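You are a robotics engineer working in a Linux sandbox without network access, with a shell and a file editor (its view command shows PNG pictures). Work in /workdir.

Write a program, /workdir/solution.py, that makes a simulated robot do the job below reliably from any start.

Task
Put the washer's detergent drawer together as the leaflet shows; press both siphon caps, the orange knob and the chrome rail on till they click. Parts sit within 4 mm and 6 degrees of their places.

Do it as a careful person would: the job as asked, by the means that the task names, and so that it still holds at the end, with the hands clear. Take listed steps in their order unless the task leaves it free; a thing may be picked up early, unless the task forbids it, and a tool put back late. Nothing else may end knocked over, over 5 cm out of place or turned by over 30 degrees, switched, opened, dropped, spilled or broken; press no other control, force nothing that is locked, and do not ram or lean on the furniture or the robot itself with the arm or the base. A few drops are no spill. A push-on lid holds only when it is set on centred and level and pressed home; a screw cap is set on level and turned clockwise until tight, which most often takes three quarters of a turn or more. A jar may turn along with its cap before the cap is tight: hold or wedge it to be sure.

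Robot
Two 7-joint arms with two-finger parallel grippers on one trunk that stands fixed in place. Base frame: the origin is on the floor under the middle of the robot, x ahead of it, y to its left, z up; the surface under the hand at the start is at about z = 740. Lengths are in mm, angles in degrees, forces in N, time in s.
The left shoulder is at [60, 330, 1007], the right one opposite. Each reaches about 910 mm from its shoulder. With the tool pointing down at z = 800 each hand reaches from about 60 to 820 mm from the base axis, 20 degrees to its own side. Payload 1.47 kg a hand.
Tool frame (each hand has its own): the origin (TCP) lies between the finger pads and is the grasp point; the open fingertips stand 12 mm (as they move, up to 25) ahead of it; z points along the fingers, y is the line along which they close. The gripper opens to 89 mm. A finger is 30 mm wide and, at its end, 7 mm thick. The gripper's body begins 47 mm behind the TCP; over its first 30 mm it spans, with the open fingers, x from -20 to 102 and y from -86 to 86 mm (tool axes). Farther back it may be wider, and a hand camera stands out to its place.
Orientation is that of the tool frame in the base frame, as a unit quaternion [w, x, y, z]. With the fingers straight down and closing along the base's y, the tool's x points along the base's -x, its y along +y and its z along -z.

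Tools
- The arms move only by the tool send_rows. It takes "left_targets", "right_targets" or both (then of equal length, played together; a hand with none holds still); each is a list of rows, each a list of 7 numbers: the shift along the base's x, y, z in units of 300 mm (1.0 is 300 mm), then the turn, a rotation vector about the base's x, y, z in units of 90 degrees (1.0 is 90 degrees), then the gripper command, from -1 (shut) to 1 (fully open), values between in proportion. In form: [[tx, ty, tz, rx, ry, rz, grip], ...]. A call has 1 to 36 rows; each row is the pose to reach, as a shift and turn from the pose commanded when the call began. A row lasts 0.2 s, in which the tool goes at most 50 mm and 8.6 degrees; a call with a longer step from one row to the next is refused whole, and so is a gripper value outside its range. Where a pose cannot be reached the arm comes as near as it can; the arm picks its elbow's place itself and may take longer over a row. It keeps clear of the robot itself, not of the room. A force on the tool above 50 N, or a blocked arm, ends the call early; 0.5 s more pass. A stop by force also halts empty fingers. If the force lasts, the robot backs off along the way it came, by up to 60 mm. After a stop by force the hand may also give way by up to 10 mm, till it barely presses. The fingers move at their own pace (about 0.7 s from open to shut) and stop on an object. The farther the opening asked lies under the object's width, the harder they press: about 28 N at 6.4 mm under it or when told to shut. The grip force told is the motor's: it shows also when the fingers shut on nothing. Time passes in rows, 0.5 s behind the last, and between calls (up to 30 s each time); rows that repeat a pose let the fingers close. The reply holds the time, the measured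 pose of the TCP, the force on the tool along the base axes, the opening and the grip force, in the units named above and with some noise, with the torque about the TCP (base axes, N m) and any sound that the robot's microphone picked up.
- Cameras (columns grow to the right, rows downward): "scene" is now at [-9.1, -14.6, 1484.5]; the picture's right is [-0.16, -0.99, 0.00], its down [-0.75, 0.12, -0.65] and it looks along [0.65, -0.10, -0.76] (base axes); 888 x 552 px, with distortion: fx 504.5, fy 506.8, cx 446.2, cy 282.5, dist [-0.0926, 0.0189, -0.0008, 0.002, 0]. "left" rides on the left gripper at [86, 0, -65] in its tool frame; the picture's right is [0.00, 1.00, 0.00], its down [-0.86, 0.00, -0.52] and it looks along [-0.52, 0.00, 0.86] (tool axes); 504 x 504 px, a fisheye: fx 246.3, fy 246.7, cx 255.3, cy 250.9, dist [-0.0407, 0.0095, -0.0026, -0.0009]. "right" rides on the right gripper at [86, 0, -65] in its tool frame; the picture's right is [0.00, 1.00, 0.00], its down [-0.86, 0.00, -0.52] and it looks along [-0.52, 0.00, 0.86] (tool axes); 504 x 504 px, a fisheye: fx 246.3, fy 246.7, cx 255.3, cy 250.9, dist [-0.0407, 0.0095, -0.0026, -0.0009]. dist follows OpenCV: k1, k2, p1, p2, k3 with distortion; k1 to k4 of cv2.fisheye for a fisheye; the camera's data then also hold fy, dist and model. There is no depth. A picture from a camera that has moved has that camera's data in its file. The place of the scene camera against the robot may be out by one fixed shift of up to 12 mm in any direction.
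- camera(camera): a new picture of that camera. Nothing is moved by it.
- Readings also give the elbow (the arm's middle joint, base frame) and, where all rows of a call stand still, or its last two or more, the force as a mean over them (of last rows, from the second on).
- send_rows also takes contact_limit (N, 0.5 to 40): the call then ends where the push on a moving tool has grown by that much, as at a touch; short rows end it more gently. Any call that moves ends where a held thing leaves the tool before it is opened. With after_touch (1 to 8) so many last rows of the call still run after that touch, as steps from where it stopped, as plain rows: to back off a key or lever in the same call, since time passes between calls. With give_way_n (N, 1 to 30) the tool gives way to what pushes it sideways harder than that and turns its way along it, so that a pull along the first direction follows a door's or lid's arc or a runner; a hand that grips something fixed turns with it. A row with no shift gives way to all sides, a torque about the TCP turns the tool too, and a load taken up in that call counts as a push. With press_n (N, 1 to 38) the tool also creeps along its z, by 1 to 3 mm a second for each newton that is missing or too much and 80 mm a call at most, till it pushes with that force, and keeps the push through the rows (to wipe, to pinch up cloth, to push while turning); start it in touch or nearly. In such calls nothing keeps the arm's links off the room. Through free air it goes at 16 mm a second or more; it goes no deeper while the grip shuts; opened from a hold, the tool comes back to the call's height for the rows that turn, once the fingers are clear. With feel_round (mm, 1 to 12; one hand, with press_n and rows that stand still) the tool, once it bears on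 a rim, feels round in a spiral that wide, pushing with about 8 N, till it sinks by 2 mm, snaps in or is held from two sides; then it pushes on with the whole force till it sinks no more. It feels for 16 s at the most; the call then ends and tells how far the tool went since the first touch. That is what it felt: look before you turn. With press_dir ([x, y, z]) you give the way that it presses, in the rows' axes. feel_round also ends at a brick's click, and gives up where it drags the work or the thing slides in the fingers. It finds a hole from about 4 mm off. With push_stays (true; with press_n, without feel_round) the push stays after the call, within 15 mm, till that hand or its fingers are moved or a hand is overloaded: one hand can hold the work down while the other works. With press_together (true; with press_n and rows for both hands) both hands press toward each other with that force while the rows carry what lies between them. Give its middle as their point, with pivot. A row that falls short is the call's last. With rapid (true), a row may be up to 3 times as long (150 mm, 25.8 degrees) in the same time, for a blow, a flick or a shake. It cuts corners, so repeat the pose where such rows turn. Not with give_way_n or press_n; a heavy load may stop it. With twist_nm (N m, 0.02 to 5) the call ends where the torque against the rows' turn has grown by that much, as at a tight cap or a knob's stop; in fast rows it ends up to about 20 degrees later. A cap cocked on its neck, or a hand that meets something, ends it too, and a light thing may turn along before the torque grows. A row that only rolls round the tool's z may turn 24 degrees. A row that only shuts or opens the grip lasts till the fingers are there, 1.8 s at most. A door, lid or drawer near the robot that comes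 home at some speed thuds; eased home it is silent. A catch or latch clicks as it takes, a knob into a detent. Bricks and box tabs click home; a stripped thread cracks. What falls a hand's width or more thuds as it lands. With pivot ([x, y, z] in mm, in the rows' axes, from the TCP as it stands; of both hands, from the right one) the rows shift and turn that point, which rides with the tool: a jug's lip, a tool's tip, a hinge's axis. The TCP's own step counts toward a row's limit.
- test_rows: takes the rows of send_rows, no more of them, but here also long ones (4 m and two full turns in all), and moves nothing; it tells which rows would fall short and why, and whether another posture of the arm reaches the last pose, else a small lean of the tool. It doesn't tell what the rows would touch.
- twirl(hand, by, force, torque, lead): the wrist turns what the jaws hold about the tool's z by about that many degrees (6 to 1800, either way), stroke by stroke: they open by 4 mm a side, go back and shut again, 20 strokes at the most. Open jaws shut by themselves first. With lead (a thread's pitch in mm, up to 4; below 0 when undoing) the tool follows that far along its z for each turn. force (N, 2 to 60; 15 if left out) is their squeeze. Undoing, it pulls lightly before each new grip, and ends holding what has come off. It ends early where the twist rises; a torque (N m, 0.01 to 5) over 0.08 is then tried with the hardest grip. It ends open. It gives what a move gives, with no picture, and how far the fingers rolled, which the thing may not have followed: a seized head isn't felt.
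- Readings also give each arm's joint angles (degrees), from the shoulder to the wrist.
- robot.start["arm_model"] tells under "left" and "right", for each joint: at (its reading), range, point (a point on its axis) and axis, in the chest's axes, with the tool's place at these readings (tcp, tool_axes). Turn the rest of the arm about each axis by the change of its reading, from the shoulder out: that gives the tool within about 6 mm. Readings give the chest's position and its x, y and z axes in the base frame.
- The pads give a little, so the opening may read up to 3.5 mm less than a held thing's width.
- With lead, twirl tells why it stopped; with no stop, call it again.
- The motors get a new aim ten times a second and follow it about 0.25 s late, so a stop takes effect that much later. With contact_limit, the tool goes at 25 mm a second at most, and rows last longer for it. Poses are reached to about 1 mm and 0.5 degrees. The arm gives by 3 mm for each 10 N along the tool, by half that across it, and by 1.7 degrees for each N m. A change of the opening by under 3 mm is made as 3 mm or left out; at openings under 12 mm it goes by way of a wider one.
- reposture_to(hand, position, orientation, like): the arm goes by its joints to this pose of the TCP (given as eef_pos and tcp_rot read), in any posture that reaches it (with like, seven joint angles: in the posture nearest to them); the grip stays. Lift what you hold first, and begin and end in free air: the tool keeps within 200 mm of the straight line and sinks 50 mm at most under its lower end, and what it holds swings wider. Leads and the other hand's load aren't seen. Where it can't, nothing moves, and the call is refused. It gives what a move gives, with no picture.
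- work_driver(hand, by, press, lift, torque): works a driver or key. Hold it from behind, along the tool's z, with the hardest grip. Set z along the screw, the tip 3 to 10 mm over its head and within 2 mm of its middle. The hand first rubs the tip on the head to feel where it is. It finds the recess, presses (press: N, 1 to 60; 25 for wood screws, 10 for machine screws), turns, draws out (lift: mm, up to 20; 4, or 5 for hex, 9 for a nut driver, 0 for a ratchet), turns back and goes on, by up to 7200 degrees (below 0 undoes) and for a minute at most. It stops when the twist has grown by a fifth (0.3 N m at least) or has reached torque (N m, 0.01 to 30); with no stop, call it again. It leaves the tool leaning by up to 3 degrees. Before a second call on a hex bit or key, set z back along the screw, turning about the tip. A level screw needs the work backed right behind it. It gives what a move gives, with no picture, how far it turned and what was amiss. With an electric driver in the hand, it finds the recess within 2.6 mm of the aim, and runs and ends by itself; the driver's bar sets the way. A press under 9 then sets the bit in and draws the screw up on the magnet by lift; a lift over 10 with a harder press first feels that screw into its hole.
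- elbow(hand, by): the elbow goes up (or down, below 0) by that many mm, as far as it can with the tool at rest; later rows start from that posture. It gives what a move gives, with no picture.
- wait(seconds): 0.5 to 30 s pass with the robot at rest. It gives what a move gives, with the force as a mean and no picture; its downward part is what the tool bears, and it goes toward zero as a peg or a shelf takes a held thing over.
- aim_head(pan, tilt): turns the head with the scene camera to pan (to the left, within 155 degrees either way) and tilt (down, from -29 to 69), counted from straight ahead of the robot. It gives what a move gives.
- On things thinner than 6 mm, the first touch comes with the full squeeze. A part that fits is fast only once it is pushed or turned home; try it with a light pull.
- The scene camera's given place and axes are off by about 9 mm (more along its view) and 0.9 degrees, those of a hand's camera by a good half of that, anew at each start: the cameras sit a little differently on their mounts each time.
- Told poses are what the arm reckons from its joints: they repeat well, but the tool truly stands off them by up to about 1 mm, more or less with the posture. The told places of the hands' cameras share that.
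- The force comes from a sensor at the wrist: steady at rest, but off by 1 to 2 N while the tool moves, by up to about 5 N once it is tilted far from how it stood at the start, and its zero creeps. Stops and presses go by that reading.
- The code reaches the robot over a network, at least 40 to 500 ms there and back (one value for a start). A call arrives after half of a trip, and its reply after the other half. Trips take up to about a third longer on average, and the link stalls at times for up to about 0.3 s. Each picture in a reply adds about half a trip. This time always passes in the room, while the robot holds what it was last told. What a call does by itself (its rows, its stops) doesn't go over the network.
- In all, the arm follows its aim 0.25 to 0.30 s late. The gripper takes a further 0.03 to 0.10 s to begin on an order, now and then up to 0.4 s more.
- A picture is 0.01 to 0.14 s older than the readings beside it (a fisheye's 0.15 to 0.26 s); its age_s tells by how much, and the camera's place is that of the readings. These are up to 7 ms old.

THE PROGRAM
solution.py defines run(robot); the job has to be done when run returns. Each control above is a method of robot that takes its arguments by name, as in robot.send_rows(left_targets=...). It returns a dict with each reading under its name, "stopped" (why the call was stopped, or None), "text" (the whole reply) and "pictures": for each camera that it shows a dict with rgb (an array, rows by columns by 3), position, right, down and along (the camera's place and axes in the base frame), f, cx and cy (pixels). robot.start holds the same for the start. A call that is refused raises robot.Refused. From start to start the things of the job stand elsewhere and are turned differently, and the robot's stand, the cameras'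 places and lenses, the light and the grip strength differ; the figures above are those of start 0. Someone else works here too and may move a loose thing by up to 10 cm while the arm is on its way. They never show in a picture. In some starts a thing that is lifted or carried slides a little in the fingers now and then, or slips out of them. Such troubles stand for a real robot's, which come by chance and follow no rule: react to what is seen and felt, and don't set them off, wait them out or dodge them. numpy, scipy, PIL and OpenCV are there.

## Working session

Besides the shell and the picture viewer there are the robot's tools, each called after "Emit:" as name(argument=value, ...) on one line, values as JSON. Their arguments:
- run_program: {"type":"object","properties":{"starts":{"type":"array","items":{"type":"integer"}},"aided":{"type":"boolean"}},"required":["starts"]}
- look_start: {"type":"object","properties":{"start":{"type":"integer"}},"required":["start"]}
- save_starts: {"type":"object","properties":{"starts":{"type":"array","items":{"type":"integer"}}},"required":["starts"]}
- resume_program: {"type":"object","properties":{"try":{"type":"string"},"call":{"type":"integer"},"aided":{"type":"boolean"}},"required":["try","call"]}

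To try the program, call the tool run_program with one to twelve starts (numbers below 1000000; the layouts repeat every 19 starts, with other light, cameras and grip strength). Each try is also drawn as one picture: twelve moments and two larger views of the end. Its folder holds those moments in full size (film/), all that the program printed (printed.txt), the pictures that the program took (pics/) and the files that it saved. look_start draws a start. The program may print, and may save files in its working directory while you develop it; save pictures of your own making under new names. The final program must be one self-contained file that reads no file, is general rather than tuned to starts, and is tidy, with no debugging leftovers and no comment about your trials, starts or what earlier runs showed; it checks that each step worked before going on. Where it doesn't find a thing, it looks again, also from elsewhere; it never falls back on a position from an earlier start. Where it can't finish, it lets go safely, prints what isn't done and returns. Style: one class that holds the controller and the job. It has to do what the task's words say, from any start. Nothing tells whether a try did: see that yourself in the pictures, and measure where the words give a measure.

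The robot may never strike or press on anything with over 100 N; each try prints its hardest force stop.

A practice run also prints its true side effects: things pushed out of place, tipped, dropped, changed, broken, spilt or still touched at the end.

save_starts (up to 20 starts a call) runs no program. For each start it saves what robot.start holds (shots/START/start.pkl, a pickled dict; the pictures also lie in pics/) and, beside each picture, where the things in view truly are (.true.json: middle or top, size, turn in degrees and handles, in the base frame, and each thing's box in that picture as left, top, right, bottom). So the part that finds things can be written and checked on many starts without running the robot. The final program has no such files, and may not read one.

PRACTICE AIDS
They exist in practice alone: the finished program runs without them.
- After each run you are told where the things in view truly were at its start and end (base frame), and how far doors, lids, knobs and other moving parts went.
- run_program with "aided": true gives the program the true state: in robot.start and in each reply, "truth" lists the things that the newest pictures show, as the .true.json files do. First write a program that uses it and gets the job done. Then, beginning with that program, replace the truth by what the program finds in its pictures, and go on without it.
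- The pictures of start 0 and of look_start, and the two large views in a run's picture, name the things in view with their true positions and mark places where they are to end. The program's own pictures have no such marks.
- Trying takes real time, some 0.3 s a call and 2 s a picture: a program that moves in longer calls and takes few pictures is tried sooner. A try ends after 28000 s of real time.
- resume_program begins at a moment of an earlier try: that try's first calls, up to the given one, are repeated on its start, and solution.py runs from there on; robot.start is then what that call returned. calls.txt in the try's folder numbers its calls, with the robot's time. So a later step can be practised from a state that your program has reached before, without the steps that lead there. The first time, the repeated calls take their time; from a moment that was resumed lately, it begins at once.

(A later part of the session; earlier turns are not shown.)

```bash
cd /workdir && ls -la . src dev runs && cat build.sh && cat src/1_geom.py
```

```text
.:
total 64
drwxr-xr-x  8 agent agent  4096 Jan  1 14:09 .
drwxr-xr-x 22 root  root   4096 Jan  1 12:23 ..
-rwxr-xr-x  1 agent agent   112 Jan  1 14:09 build.sh
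drwxr-xr-x  3 agent agent  4096 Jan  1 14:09 dev
-rw-r--r--  1 agent agent 18809 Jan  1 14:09 main.py
drwxr-xr-x  2 agent agent  4096 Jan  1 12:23 pics
drwxr-xr-x  7 agent agent  4096 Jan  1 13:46 runs
drwxr-xr-x 21 agent agent  4096 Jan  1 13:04 shots
-rw-r--r--  1 agent agent  1222 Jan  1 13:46 solution.py
drwxr-xr-x  2 agent agent  4096 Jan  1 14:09 src
drwxr-xr-x  3 agent agent  4096 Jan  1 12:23 start0

dev:
total 48
drwxr-xr-x 3 agent agent 4096 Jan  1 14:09 .
drwxr-xr-x 8 agent agent 4096 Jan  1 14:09 ..
drwxr-xr-x 2 agent agent 4096 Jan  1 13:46 __pycache__
-rw-r--r-- 1 agent agent 3046 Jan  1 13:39 ba.py
-rw-r--r-- 1 agent agent 4449 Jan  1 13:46 base.py
-rw-r--r-- 1 agent agent 2444 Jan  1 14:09 dv.py
-rw-r--r-- 1 agent agent 1821 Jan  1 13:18 geo.py
-rw-r--r-- 1 agent agent 1177 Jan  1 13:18 kin.py
-rw-r--r-- 1 agent agent 2256 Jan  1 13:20 kin2.py
-rw-r--r-- 1 agent agent  873 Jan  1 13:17 mont.py
-rw-r--r-- 1 agent agent 1723 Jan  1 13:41 orth.py

runs:
total 28
drwxr-xr-x 7 agent agent 4096 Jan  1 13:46 .
drwxr-xr-x 8 agent agent 4096 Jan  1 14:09 ..
drwxr-xr-x 4 agent agent 4096 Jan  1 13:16 002_start4
drwxr-xr-x 4 agent agent 4096 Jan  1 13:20 003_start4
drwxr-xr-x 4 agent agent 4096 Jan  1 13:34 004_start4
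drwxr-xr-x 4 agent agent 4096 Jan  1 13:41 005_start9
drwxr-xr-x 4 agent agent 4096 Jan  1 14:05 006_start9

src:
total 32
drwxr-xr-x 2 agent agent  4096 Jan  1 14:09 .
drwxr-xr-x 8 agent agent  4096 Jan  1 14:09 ..
-rw-r--r-- 1 agent agent  5781 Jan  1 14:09 1_geom.py
-rw-r--r-- 1 agent agent 13028 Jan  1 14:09 2_vision.py
#!/bin/bash
cd /workdir; cat src/[0-9]*.py > main.py; python3 -c "import ast;ast.parse(open('main.py').read())"
"""Assembles the washer's detergent drawer in the order of its leaflet.

The drawer shell is first set down where both hands reach it. Each part is then found by fitting
a model of its outline to the pictures, picked up, measured against the shell by both hand cameras,
lowered into its place by touch, pressed home where it snaps on, and checked.

Lengths are in mm, angles in degrees, poses are 4 x 4 matrices. A part's own frame has its origin
in the middle of its underside, with the axes of the shell: x right, y to the back, z up.
"""
from collections import namedtuple
from itertools import product

import cv2
import numpy as np
from scipy.spatial import ConvexHull
from scipy.spatial.transform import Rotation

# ---------------------------------------------------------------- poses

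X, Y, Z = np.eye(3)


def frame(position=(0, 0, 0), axes=np.eye(3)):
    pose = np.eye(4)
    pose[:3, :3], pose[:3, 3] = axes, position
    return pose


def spin(vector):
    return Rotation.from_rotvec(np.asarray(vector, float), degrees=True).as_matrix()


def spin_vector(axes):
    return Rotation.from_matrix(axes[:3, :3]).as_rotvec(degrees=True)


def level(x, y, z, yaw=0.0):
    return frame((x, y, z), spin(Z * yaw))


def shifted(pose, shift):
    return frame(pose[:3, 3] + shift, pose[:3, :3])


def moved(pose, points):
    return np.asarray(points, float) @ pose[:3, :3].T + pose[:3, 3]


def nudged(pose, step, centre):
    """The pose shifted by step[:3] and turned by step[3:6] about centre, all in base axes."""
    turn = spin(step[3:6])
    return frame(turn @ (pose[:3, 3] - centre) + centre + step[:3], turn @ pose[:3, :3])


def unit(vector):
    return vector / (np.linalg.norm(vector, axis=-1, keepdims=True) + 1e-12)


def wrap(angle):
    return (angle + 180) % 360 - 180


def bearing(vector):
    return np.degrees(np.arctan2(vector[1], vector[0]))


def angle_between(a, b):
    return np.degrees(np.arccos(np.clip(unit(a) @ unit(b), -1, 1)))


inverse = np.linalg.inv
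length = np.linalg.norm

# ---------------------------------------------------------------- shapes: unions of convex solids

Shape = namedtuple("Shape", "solids planes corners centre points tangents face_a face_b")


def box(xs, ys, zs, bevel=0.0):
    corners = np.array(list(product(xs, ys, zs)), float)
    inward = bevel * np.sign(corners.mean(0) - corners)
    return np.vstack([corners + inward * keep for keep in 1 - np.eye(3)]) if bevel else corners


def lathe(profile, x=0.0, y=0.0):
    angles = np.radians(np.arange(0, 360, 12))
    return np.array([(x + r * np.cos(a), y + r * np.sin(a), z) for r, z in profile for a in angles])


def planes_of(solid):
    return np.unique(ConvexHull(solid).equations.round(5), axis=0)


def planes_at(pose, planes):
    to_own = inverse(pose)
    return [faces @ to_own for faces in planes]


def clearance(points, planes):
    """For each point, about how far it lies outside the nearest solid."""
    return np.min([(points @ faces[:, :3].T + faces[:, 3]).max(1) for faces in planes], axis=0)


def shape(*solids, spacing=2.0):
    """Samples the outer edges of the solids, with the normals of the two faces at each."""
    planes = [planes_of(solid) for solid in solids]
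    samples = []
    for solid in solids:
        hull = ConvexHull(solid)
        for i, neighbours in enumerate(hull.neighbors):
            for k, j in enumerate(neighbours):
                a, b = hull.equations[[i, j], :3]
                if j > i and a @ b < 0.9999:
                    start, end = solid[np.delete(hull.simplices[i], k)]
                    count = max(1, round(length(end - start) / spacing))
                    samples += [(start + (end - start) * (n + 0.5) / count, unit(end - start), a, b)
                                for n in range(count)]
    points, tangents, a, b = np.array(samples).transpose(1, 0, 2)
    outer = (clearance(points + 0.4 * a - 0.2 * b, planes) > 0) & (clearance(points + 0.4 * b - 0.2 * a, planes) > 0)
    corners = np.vstack(solids)
    centre = (corners.min(0) + corners.max(0)) / 2
    return Shape(solids, planes, corners, centre, points[outer], tangents[outer], a[outer], b[outer])


def slide_plate(half):
    return shape(box((-half, half), (-1.75, 1.75), (0, 45)), box((-13, 13), (-6, 6), (45, 62), 1))


CAP = shape(lathe([(9, 0), (9, 30)]), lathe([(9, 30), (13, 34), (13, 52.5), (11.5, 54)]))
TRAY = shape(*[box(xs, ys, (0, 18)) for xs, ys in (((-125, 125), (-120, -116)), ((-125, 125), (116, 120)),
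                                                   ((-125, -121), (-116, 116)), ((121, 125), (-116, 116)))], spacing=6)
SHAPES = {
    "shell": shape(
        box((-80, 80), (-100, -97.5), (0, 50)), box((-80, 80), (97.5, 100), (0, 50)),
        *[box((x - 1.25, x + 1.25), (-97.5, 97.5), (0, 50)) for x in (-78.75, -20.25, 26.75, 78.75)],
        box((-19, 25.5), (-8.5, -6), (0, 50)), box((28, 77.5), (-32.5, -30), (0, 30)),
        box((-77.5, -21.5), (56, 97.5), (47.5, 50)), box((-75, 75), (-118, -100), (0, 2.5)),
        box((-58, -42), (-106, -100), (2.5, 44)), box((42, 58), (-106, -100), (2.5, 44)), spacing=3),
    "left tray": TRAY,
    "right tray": TRAY,
    "blue cap": CAP,
    "pink cap": CAP,
    "gate": slide_plate(27),
    "divider": slide_plate(24),
    "insert": shape(box((-23, 23), (-30, 30), (0, 58), 1.5)),
    "cover": shape(box((-21, 21), (-43, 43), (0, 7)), box((-24.5, 24.5), (-46, 46), (7, 10)),
                   box((-7, 7), (-15, 15), (10, 25), 1)),
    "knob": shape(lathe([(12, 0), (12, 14), (10.5, 15.5)])),
    "panel": shape(box((-95, 95), (-6, 6), (0, 70)), box((-39, 39), (-2.5, 2.5), (70, 77)),
                   box((-62, -38), (6, 14.5), (0, 46)), box((38, 62), (6, 14.5), (0, 46)), spacing=3),
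    "rail": shape(box((-55, 55), (-11, 11), (0, 15))),
}
```

```bash
cd /workdir && cat src/2_vision.py && cat dev/base.py && cat dev/dv.py
```

```text
# ---------------------------------------------------------------- pictures

View = namedtuple("View", "rgb pose lens fisheye grey blockers")
Fit = namedtuple("Fit", "pose score matches")

# Colours as log chroma (red against blue, green against both), counted from grey.
WOOD = np.array([0.31, 0.04])
COLOURS = {"blue cap": (-0.63, 0.05), "pink cap": (0.24, -0.36), "gate": (-0.64, 0.39), "divider": (0.94, 0.38),
           "insert": (-0.02, 0.45), "cover": (-0.69, 0.07), "knob": (0.90, 0.12)}


def project(view, points):
    local = (np.asarray(points, float) - view.pose[:3, 3]) @ view.pose[:3, :3]
    fx, fy, cx, cy, *k = view.lens
    x, y, z = np.moveaxis(local, -1, 0)
    if view.fisheye:
        radius = np.hypot(x, y) + 1e-9
        t = np.arctan2(radius, z)
        scale = t * np.polyval([*k[3::-1], 1], t * t) / radius
        u, v = x * scale, y * scale
    else:
        x, y = x / np.maximum(z, 1), y / np.maximum(z, 1)
        r2 = x * x + y * y
        scale = np.polyval([k[4], k[1], k[0], 1], r2)
        u = x * scale + 2 * k[2] * x * y + k[3] * (r2 + 2 * x * x)
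        v = y * scale + 2 * k[3] * x * y + k[2] * (r2 + 2 * y * y)
    return np.stack([fx * u + cx, fy * v + cy], -1)


def on_height(view, pixel, height):
    """Where the pixel's ray meets the level plane of that height; None if it points away."""
    fx, fy, cx, cy, *k = view.lens
    matrix = np.array([[fx, 0, cx], [0, fy, cy], [0, 0, 1]])
    undistort = cv2.fisheye.undistortPoints if view.fisheye else cv2.undistortPoints
    ray = view.pose[:3, :3] @ np.append(undistort(np.array([[pixel]], float), matrix, np.array(k)), 1)
    return view.pose[:3, 3] + ray * (height - view.pose[2, 3]) / ray[2] if unit(ray)[2] < -0.1 else None


def in_picture(view, pixels):
    size = np.array(view.rgb.shape[1::-1])
    inside = ((pixels > 6) & (pixels < size - 6)).all(-1)
    return inside & (length(pixels - view.lens[2:4], axis=-1) < 250) if view.fisheye else inside


def sample(image, pixels):
    pixels = np.clip(pixels, -9, 9999).astype(np.float32)
    return cv2.remap(image, pixels[..., 0], pixels[..., 1], cv2.INTER_CUBIC, borderMode=cv2.BORDER_REPLICATE)


def chroma(rgb):
    r, g, b = np.moveaxis(np.log(np.maximum(rgb, 0) + np.float32(8)), -1, 0)
    return np.stack([(r - b) / 2 ** 0.5, (2 * g - r - b) / 6 ** 0.5], -1)


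def likeness(rgb, grey, colour):
    """0 to 1: how much the pixels look like that colour."""
    colour = np.asarray(colour)
    tint = chroma(rgb) - grey
    along = tint @ colour / (colour @ colour)
    across = np.abs(tint @ [-colour[1], colour[0]]) / (colour @ colour)
    least, spread = (0.5, 0.13) if angle_between(colour, WOOD) < 30 else (0.25, 0.25)
    return (np.clip((along - least) / 0.25, 0, 1) * np.clip(2 - across / (spread * np.maximum(along, 0.5)), 0, 1)
            * np.clip((rgb.max(-1) - 15) / 15, 0, 1))


def hidden(eye, points, planes):
    """Which points lie behind one of the solids, seen from the eye."""
    blocked = np.zeros(len(points), bool)
    for faces in planes:
        start = faces[:, :3] @ eye + faces[:, 3] + 0.1
        slope = (points - eye) @ faces[:, :3].T + 1e-9
        cross = -start / slope
        blocked |= np.where(slope < 0, cross, 0).max(1) < np.minimum(np.where(slope > 0, cross, 1).min(1), 1)
    return blocked


def outline_mask(view, solids, size=None, corner=(0, 0)):
    mask = np.zeros(size or view.rgb.shape[:2], np.uint8)
    for solid in solids:
        pixels = np.clip((project(view, solid) - corner) * 8, -3e4, 3e4).astype(np.int32)
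        cv2.fillConvexPoly(mask, cv2.convexHull(pixels), 1, shift=3)
    return mask


def find_edges(name, pose, view, reach, others):
    """Looks up to reach pixels across each visible edge of the model for its edge in the picture.

    Returns the model's points, the pixels found, the directions across, and a weight for each.
    """
    model = SHAPES[name]
    eye = moved(inverse(pose), view.pose[:3, 3])
    sees_a, sees_b = (((eye - model.points) * face).sum(1) > 0 for face in (model.face_a, model.face_b))
    outward = model.face_a + model.face_b
    if name == "shell":
        use = (model.face_a[:, 2] > 0.9) | (model.face_b[:, 2] > 0.9)
        outward = outward * [1, 1, 0]
    else:
        use = sees_a != sees_b if name in COLOURS or model is TRAY else sees_a | sees_b
    own = model.points[use]
    points = moved(pose, own)
    pixels = project(view, points)
    seen = in_picture(view, pixels)
    seen &= ~hidden(view.pose[:3, 3], points, planes_at(pose, model.planes) + others + view.blockers)
    if not seen.any():
        return own[:0], pixels[:0], pixels[:0], np.zeros(0)
    own, pixels = own[seen], pixels[seen]
    across = unit(project(view, moved(pose, own + 0.1 * model.tangents[use][seen])) - pixels) @ [[0, 1], [-1, 0]]
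    out = project(view, moved(pose, own + 0.1 * outward[use][seen])) - pixels
    across *= np.where((across * out).sum(1) < 0, -1, 1)[:, None]
    offsets = np.arange(-reach - 2, reach + 2.1, 0.5)
    line = pixels[:, None] + offsets[:, None] * across[:, None]
    along = across[:, None] @ [[0, 1], [-1, 0]]
    image = view.rgb.astype(np.float32)
    profile = sum(sample(image, line + side * along) for side in (-1, 0, 1)) / 3
    step = profile[:, 3:-5] - profile[:, 5:-3]
    if name == "shell":
        strength = np.maximum(step[..., 2], 0)
    else:
        strength = length(step, axis=2) / 3 ** 0.5
    if name in COLOURS:
        like = likeness(profile, view.grey, COLOURS[name])
        inner, outer = like[:, :-8], like[:, 8:]
        favour = np.clip(2 * (np.maximum(inner, like[:, 1:-7]) - outer), 0, 1)
    else:
        favour = np.clip(2 * step.mean(2) / (-strength - 1e-3), 0, 1) if model is TRAY else np.ones_like(strength)
    offsets = offsets[4:-4]
    peak = np.zeros_like(strength, bool)
    peak[:, 1:-1] = (strength[:, 1:-1] >= strength[:, :-2]) & (strength[:, 1:-1] > strength[:, 2:])
    merit = peak * favour * strength / (strength + 12)
    best = np.argmax(merit * np.exp(-0.7 * (offsets / reach) ** 2), 1).clip(1, len(offsets) - 2)
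    index = np.arange(len(best))
    before, top, after = (strength[index, best + k] for k in (-1, 0, 1))
    found = offsets[best] + np.clip(0.25 * (before - after) / np.minimum(before - 2 * top + after, -1e-3), -0.25, 0.25)
    return own, pixels + found[:, None] * across, across, np.clip(2.5 * merit[index, best] - 0.4, 0, 1)


def misses(view, pose, match):
    own, pixels, across, _ = match
    return ((project(view, moved(pose, own)) - pixels) * across).sum(1)


def solve(residuals, start, spread, weights, scale):
    """Robust least squares; spread is how far each unknown is expected to lie from zero."""
    x = np.array(start, float)
    for _ in range(4):
        now = residuals(x)
        slopes = np.array([(residuals(x + 0.01 * e) - now) / 0.01 for e in np.eye(len(x))])
        weighted = slopes * weights / (1 + (now / scale) ** 2)
        x -= np.linalg.solve(weighted @ slopes.T + np.diag(spread ** -2.0), weighted @ now + x / spread ** 2)
    return x


def fit(name, guess, views, spread, others=(), reaches=(8, 5, 3, 2, 2), axes=np.eye(3)):
    """Moves the model onto its edges in the views; spread counts along and about the given axes.

    The score is the share of the visible edges that are found where the model has them.
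    """
    centre = moved(guess, SHAPES[name].centre)

    def pose_at(step):
        return nudged(guess, np.r_[axes @ step[:3], axes @ step[3:]], centre)

    def residuals(step):
        pose = pose_at(step)
        return np.concatenate([misses(view, pose, match) for view, match in zip(views, matches)])

    x = np.zeros(6)
    for reach in reaches:
        matches = [find_edges(name, pose_at(x), view, reach, list(others)) for view in views]
        weights = np.concatenate([match[3] for match in matches])
        if len(weights) < 12:
            return Fit(guess, 0.0, matches)
        x = solve(residuals, x, np.array(spread, float), weights, max(0.6, reach / 3))
    return Fit(pose_at(x), float(np.mean(weights * (np.abs(residuals(x)) < 1))), matches)


def from_above(view, centre, half, height, cell):
    """The picture as a map of the plane at that height (rows along x), its valid part, and its points."""
    xs, ys = (c + np.arange(-h, h, cell) for c, h in zip(centre, half))
    points = np.dstack([*np.meshgrid(xs, ys, indexing="ij"), np.full((len(xs), len(ys)), height)])
    pixels = project(view, points)
    return sample(view.rgb.astype(np.float32), pixels), in_picture(view, pixels), points


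def outline_guesses(name, rest, view, centre, half, count):
    """Poses at which the top edges of a thing, resting so, best match the picture's edges."""
    model = SHAPES[name]
    cell = {"shell": 2.5, "panel": 2.0, "rail": 1.5}.get(name, 4.0)
    points, a, b = moved(rest, model.points), model.face_a @ rest[:3, :3].T, model.face_b @ rest[:3, :3].T
    top = (a[:, 2] > 0.9) | (b[:, 2] > 0.9)
    heights, counts = np.unique(points[top, 2].round(), return_counts=True)
    height = heights[counts.argmax()]
    top &= np.abs(points[:, 2] - height) < 1
    if model is TRAY:
        top &= (points * (a + b))[:, :2].sum(1) > 0
    spots, outward = points[top, :2] @ [1, 1j], unit((a + b)[top, :2]) @ [1, 1j]
    radius = int(np.abs(spots).max() / cell) + 2
    image, valid, grid = from_above(view, centre, np.add(half, radius * cell), height, cell)
    image = cv2.GaussianBlur(np.log(np.maximum(image[..., 0 if model is TRAY else 2], 0) + 20), (0, 0), 0.8)
    slope = (cv2.Sobel(image, -1, 0, 1) + 1j * cv2.Sobel(image, -1, 1, 0)) * valid
    slope /= np.abs(slope) + (0.25 if name == "rail" else 0.8)
    if name == "rail":
        slope, power = slope ** 2, 2
    else:
        slope, power = slope if model is TRAY else -slope, 1
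    field = np.dstack([slope.real, slope.imag]).astype(np.float32)
    guesses = []
    for yaw in np.arange(0, 360 if name == "shell" else 180, 3.0):
        turn = np.exp(1j * np.radians(yaw))
        cells, sign = spots * turn / cell + radius * (1 + 1j), (outward * turn) ** power
        pattern = np.zeros((2 * radius + 1, 2 * radius + 1, 2), np.float32)
        for dx, dy in product((0, 1), (0, 1)):
            i, j = cells.real.astype(int) + dx, cells.imag.astype(int) + dy
            share = sign * (1 - np.abs(cells.real - i)) * (1 - np.abs(cells.imag - j))
            np.add.at(pattern, (i, j), np.c_[share.real, share.imag])
        scores = cv2.matchTemplate(field, pattern, cv2.TM_CCORR)
        for _ in range(2):
            _, score, _, (j, i) = cv2.minMaxLoc(scores)
            guesses.append((score, level(*grid[i + radius, j + radius, :2], 0, yaw) @ rest))
            cv2.circle(scores, (j, i), int(20 / cell), -1e9, -1)
    chosen = []
    for _, pose in sorted(guesses, key=lambda guess: -guess[0]):
        if len(chosen) < count and all(length(pose[:3, 3] - other[:3, 3]) > 12
                                       or length(spin_vector(pose @ inverse(other))) > 15 for other in chosen):
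            chosen.append(pose)
    return chosen


def colour_guesses(name, rests, view, floor, known):
    """(overlap, pose) for each patch of the part's colour: the resting pose whose outline covers it best.

    floor(point) gives the height of what a thing there rests on; known are solids to leave out.
    """
    model = SHAPES[name]
    mask = (likeness(cv2.GaussianBlur(view.rgb, (0, 0), 0.7), view.grey, COLOURS[name]) > 0.5).astype(np.uint8)
    mask = cv2.morphologyEx(mask * (1 - outline_mask(view, known)), cv2.MORPH_CLOSE, np.ones((3, 3)))
    count, labels, stats, middles = cv2.connectedComponentsWithStats(mask)
    guesses = []
    for label in range(1, count):
        x, y, w, h, area = stats[label]
        spot = on_height(view, middles[label], floor(None) + 15) if area > 25 else None
        if spot is None:
            continue
        cell = length(spot - view.pose[:3, 3]) / view.lens[0]
        if not 0.45 < np.hypot(w, h) * cell / np.ptp(model.corners, axis=0).max() < 2.2:
            continue
        pad = max(w, h) // 2
        patch = np.pad(labels[y:y + h, x:x + w] == label, pad)
        corner = np.array([x - pad, y - pad])
        tried = []
        for rest, yaw in product(rests, range(0, 360, 15)):
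            pose, aim = level(0, 0, floor(spot), yaw) @ rest, middles[label]
            for _ in range(2):
                middle = moved(pose, model.centre)
                target = on_height(view, aim, middle[2])
                pose = shifted(pose, (spot if target is None else target) - middle)
                drawn = outline_mask(view, [moved(pose, solid) for solid in model.solids], patch.shape, corner)
                moments = cv2.moments(drawn)
                aim = aim + middles[label] - corner - np.divide([moments["m10"], moments["m01"]], moments["m00"] + 1e-9)
            tried.append(((drawn & patch).sum() / (drawn | patch).sum(), pose))
        guesses += sorted(tried, key=lambda guess: -guess[0])[:3]
    return sorted(guesses, key=lambda guess: -guess[0])


import numpy as np, cv2, pickle
from scipy.spatial.transform import Rotation as Rot
DOWN=np.array([[-1.,0,0],[0,1,0],[0,0,-1]])
def Rz(a): return Rot.from_euler('z',a,degrees=True).as_matrix()
def Ry(a): return Rot.from_euler('y',a,degrees=True).as_matrix()
def Rx(a): return Rot.from_euler('x',a,degrees=True).as_matrix()
def tool(yaw=0,pitch=0,roll=0):
    "pitch>0: fingers lean forward (away)"
    return Rz(yaw)@Rx(roll)@Ry(-pitch)@DOWN
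class B:
    def __init__(s,robot):
        s.r=robot; s.last=robot.start; s.g={h:robot.start[h+'_finger_gap'] for h in('left','right')}
        s.cmd={h:s.meas(h) for h in s.g}; s.n=0
    def meas(s,h):
        q=s.last[h+'_tcp_rot']; return np.array(s.last[h+'_eef_pos'],float),Rot.from_quat([q[1],q[2],q[3],q[0]]).as_matrix()
    def rows(s,h,p,R,gap,step=40,ang=8,hold=0):
        p0,R0=s.cmd[h]; d=np.asarray(p,float)-p0; rv=Rot.from_matrix(R@R0.T).as_rotvec(degrees=True)
        n=max(1,int(np.ceil(max(np.linalg.norm(d)/step,np.linalg.norm(rv)/ang))))
        g=float(np.clip(gap/89*2-1,-1,1))
        rows=[[*(d*k/n/300),*(rv*k/n/90),g] for k in range(1,n+1)]
        return [[float(v) for v in r] for r in rows+[rows[-1]]*hold]
    def move(s,h,p=None,R=None,gap=None,step=40,ang=8,hold=0,**kw):
        p=s.cmd[h][0] if p is None else np.asarray(p,float); R=s.cmd[h][1] if R is None else R
        gap=s.g[h] if gap is None else gap
        rows=s.rows(h,p,R,gap,step,ang,hold)
        if len(rows)>36:
            p0,R0=s.cmd[h]; r=rows[29]
            s.move(h,p0+np.array(r[:3])*300,Rot.from_rotvec(np.array(r[3:6])*90,degrees=True).as_matrix()@R0,gap,step*1.01,ang*1.01,**kw)
            if s.last['stopped']: return s.last
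            return s.move(h,p,R,gap,step,ang,hold,**kw)
        s.last=s.r.send_rows(**{h+'_targets':rows},**kw); s.g[h]=gap
        s.cmd[h]=(p,R)
        if s.last['stopped']:
            print('stopped',s.last['stopped']); s.cmd[h]=s.meas(h)
        elif np.linalg.norm(s.meas(h)[0]-p)>8:
            print('short',s.last['text'].split('head pan')[1], s.last['text'].split('time:')[0]); s.cmd[h]=s.meas(h)
        return s.last
    def repost(s,h,p,R,like=None):
        q=Rot.from_matrix(R).as_quat(); kw={} if like is None else {'like':[float(v) for v in like]}
        s.last=s.r.reposture_to(hand=h,position=[float(v) for v in p],orientation=[float(q[3]),*map(float,q[:3])],**kw); s.cmd[h]=(np.array(p,float),R)
        return s.last
    def pic(s,c):
        return s.r.camera(camera=c)['pictures'][c]
    def look(s,h,cam,at,up=None,**kw):
        "camera at cam, looking to at"
        a=np.asarray(at,float)-cam; a/=np.linalg.norm(a)
        right=np.cross([0,0,1.],a) if up is None else np.asarray(up,float)
        right=right-a*(right@a); right/=np.linalg.norm(right); down=np.cross(a,right)
        C=np.array([[0,1,0],[-.8554,0,-.5179],[-.5179,0,.8554]])
        R=np.array([right,down,a]).T@C
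        s.move(h,np.asarray(cam)-R@[86,0,-65],R,hold=2,**kw)
        print(np.round(s.meas(h)[0]-s.cmd[h][0],1), np.round(Rot.from_matrix(s.meas(h)[1]@R.T).as_rotvec(degrees=True),2))
        return s.pic(h)
CAMAX=np.array([[0,1,0],[-.8554,0,-.5179],[-.5179,0,.8554]])
def campose(at,az,el,dist,flip=False):
    "camera looks at `at` heading az, pitched el below the horizon"
    a=Rz(az)@Ry(el)@[1,0,0]; right=Rz(az)@np.array([0,-1. if flip else 1,0])
    R=np.array([right,np.cross(a,right),a]).T@CAMAX
    return np.asarray(at,float)-a*dist-R@[86,0,-65],R
import kin2
def go(b,h,p,R,**kw):
    rows=b.rows(h,np.asarray(p,float),R,b.g[h])
    r=b.move(h,p,R,hold=2,**kw); e=np.degrees(Rot.from_matrix(b.meas(h)[1]@R.T).magnitude())
    if e>1.5 or np.linalg.norm(b.meas(h)[0]-p)>3: print('MISS',np.round(p),np.round(b.meas(h)[0]-p),round(e,1),r[h+'_joint angles']); b.cmd[h]=b.meas(h)
    return r
def T(head=0,pitch=0,roll=0):
    "camera side towards heading; pitch>0 leans the fingers towards the camera side"
    return Rz(head)@Rx(roll)@Ry(-pitch)@np.diag([1.,-1,-1])
def extra(r):
    keep=[l for l in r['text'].split('\n') if not any(l.startswith(k) for k in('time','left_','right_','chest','head pan','left joints','right joints'))]
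    return ' | '.join(keep)
def rep(b,h,tag):
    r=b.last; print(tag,r['time'],r[h+'_eef_pos'],'F',r[h+'_force'],'gap',r[h+'_finger_gap'],r[h+'_gripper_force'],extra(r))
def home(b):
    for h,y in (('left',330),('right',-300)):
        p=np.array([450,y,1020.]); b.move(h,p); b.repost(h,p,T(),kin2.best(h,p,T()))
import sys,json,glob,pickle; sys.path.insert(0,'/workdir')
from main import *
np.set_printoptions(suppress=True,precision=2,linewidth=170)
TN={'detergent drawer shell':'shell','liquid gate':'gate','drawer divider':'divider','prewash insert':'insert','softener cover':'cover','drawer front panel':'panel','blue siphon cap':'blue cap','pink siphon cap':'pink cap','release knob':'knob','chrome grip rail':'rail','drawer front tray':'right tray','drawer insert tray':'left tray'}
def lv(png,cal=None,grey=None):
    p=json.load(open(png[:-4]+'.json')); rgb=cv2.imread(png)[...,::-1].copy()
    P=frame(p['position'],Rotation.from_matrix(np.array([p['right'],p['down'],p['along']]).T).as_matrix())
    if cal is not None: P=P@frame(cal[:3],spin(cal[3:6]).T)
    v=View(rgb,P,np.array([p['f'],p['fy'],p['cx'],p['cy'],*p['dist']]),p['model']=='fisheye',None,[])
    if grey is None:
        im,ok,_=from_above(v,(380,0),(70,400),740,5); grey=np.median(chroma(im[ok]),0)-WOOD
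    return v._replace(grey=grey)
def truth(s):
    T={}
    for c in ('scene','left','right'):
        for t in json.load(open(f'/workdir/shots/{s}/pics/000_{c}.true.json'))['things']:
            if t['name'] in TN: T[TN[t['name']]]=t
    return T
def tpose(n,t):
    P=level(0,0,0,t['yaw'])
    if 'cap' in n: P=P@frame(axes=spin(Y*-90))
    return shifted(P,np.array(t['centre'])-moved(P,SHAPES[n].centre))
def draw(view,n,pose,match,s=3,pad=12,size=None):
    px=project(view,moved(pose,SHAPES[n].corners)); lo=np.clip(px.min(0)-pad,0,view.rgb.shape[1]-30).astype(int); hi=np.maximum(px.max(0)+pad,lo+20).astype(int)
    im=view.rgb[lo[1]:hi[1],lo[0]:hi[0],::-1]
    if im.size==0: return np.zeros((20,20,3),np.uint8)
    if size: s=size/max(im.shape[:2])
    im=cv2.resize(im,None,fx=s,fy=s,interpolation=cv2.INTER_CUBIC)
    if match is not None and len(match[0]):
        r=misses(view,pose,match)
        for p,w,e in zip(project(view,moved(pose,match[0])),match[3],r):
            cv2.circle(im,tuple(np.round(((p-lo+.5)*s-.5)*8).astype(int)),8,(0,255,0) if w>.3 and abs(e)<1 else (0,0,255),-1,cv2.LINE_AA,3)
    return im
def sheet(f,rows):
    rs=[]
    for r in rows:
        h=max(i.shape[0] for i in r); rs.append(np.hstack([cv2.copyMakeBorder(i,0,h-i.shape[0]+3,0,3,0) for i in r]))
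    w=max(r.shape[1] for r in rs); cv2.imwrite(f,np.vstack([cv2.copyMakeBorder(r,0,0,0,w-r.shape[1],0) for r in rs]))
def show(P): return np.r_[P[:3,3],spin_vector(P)].round(2)
```

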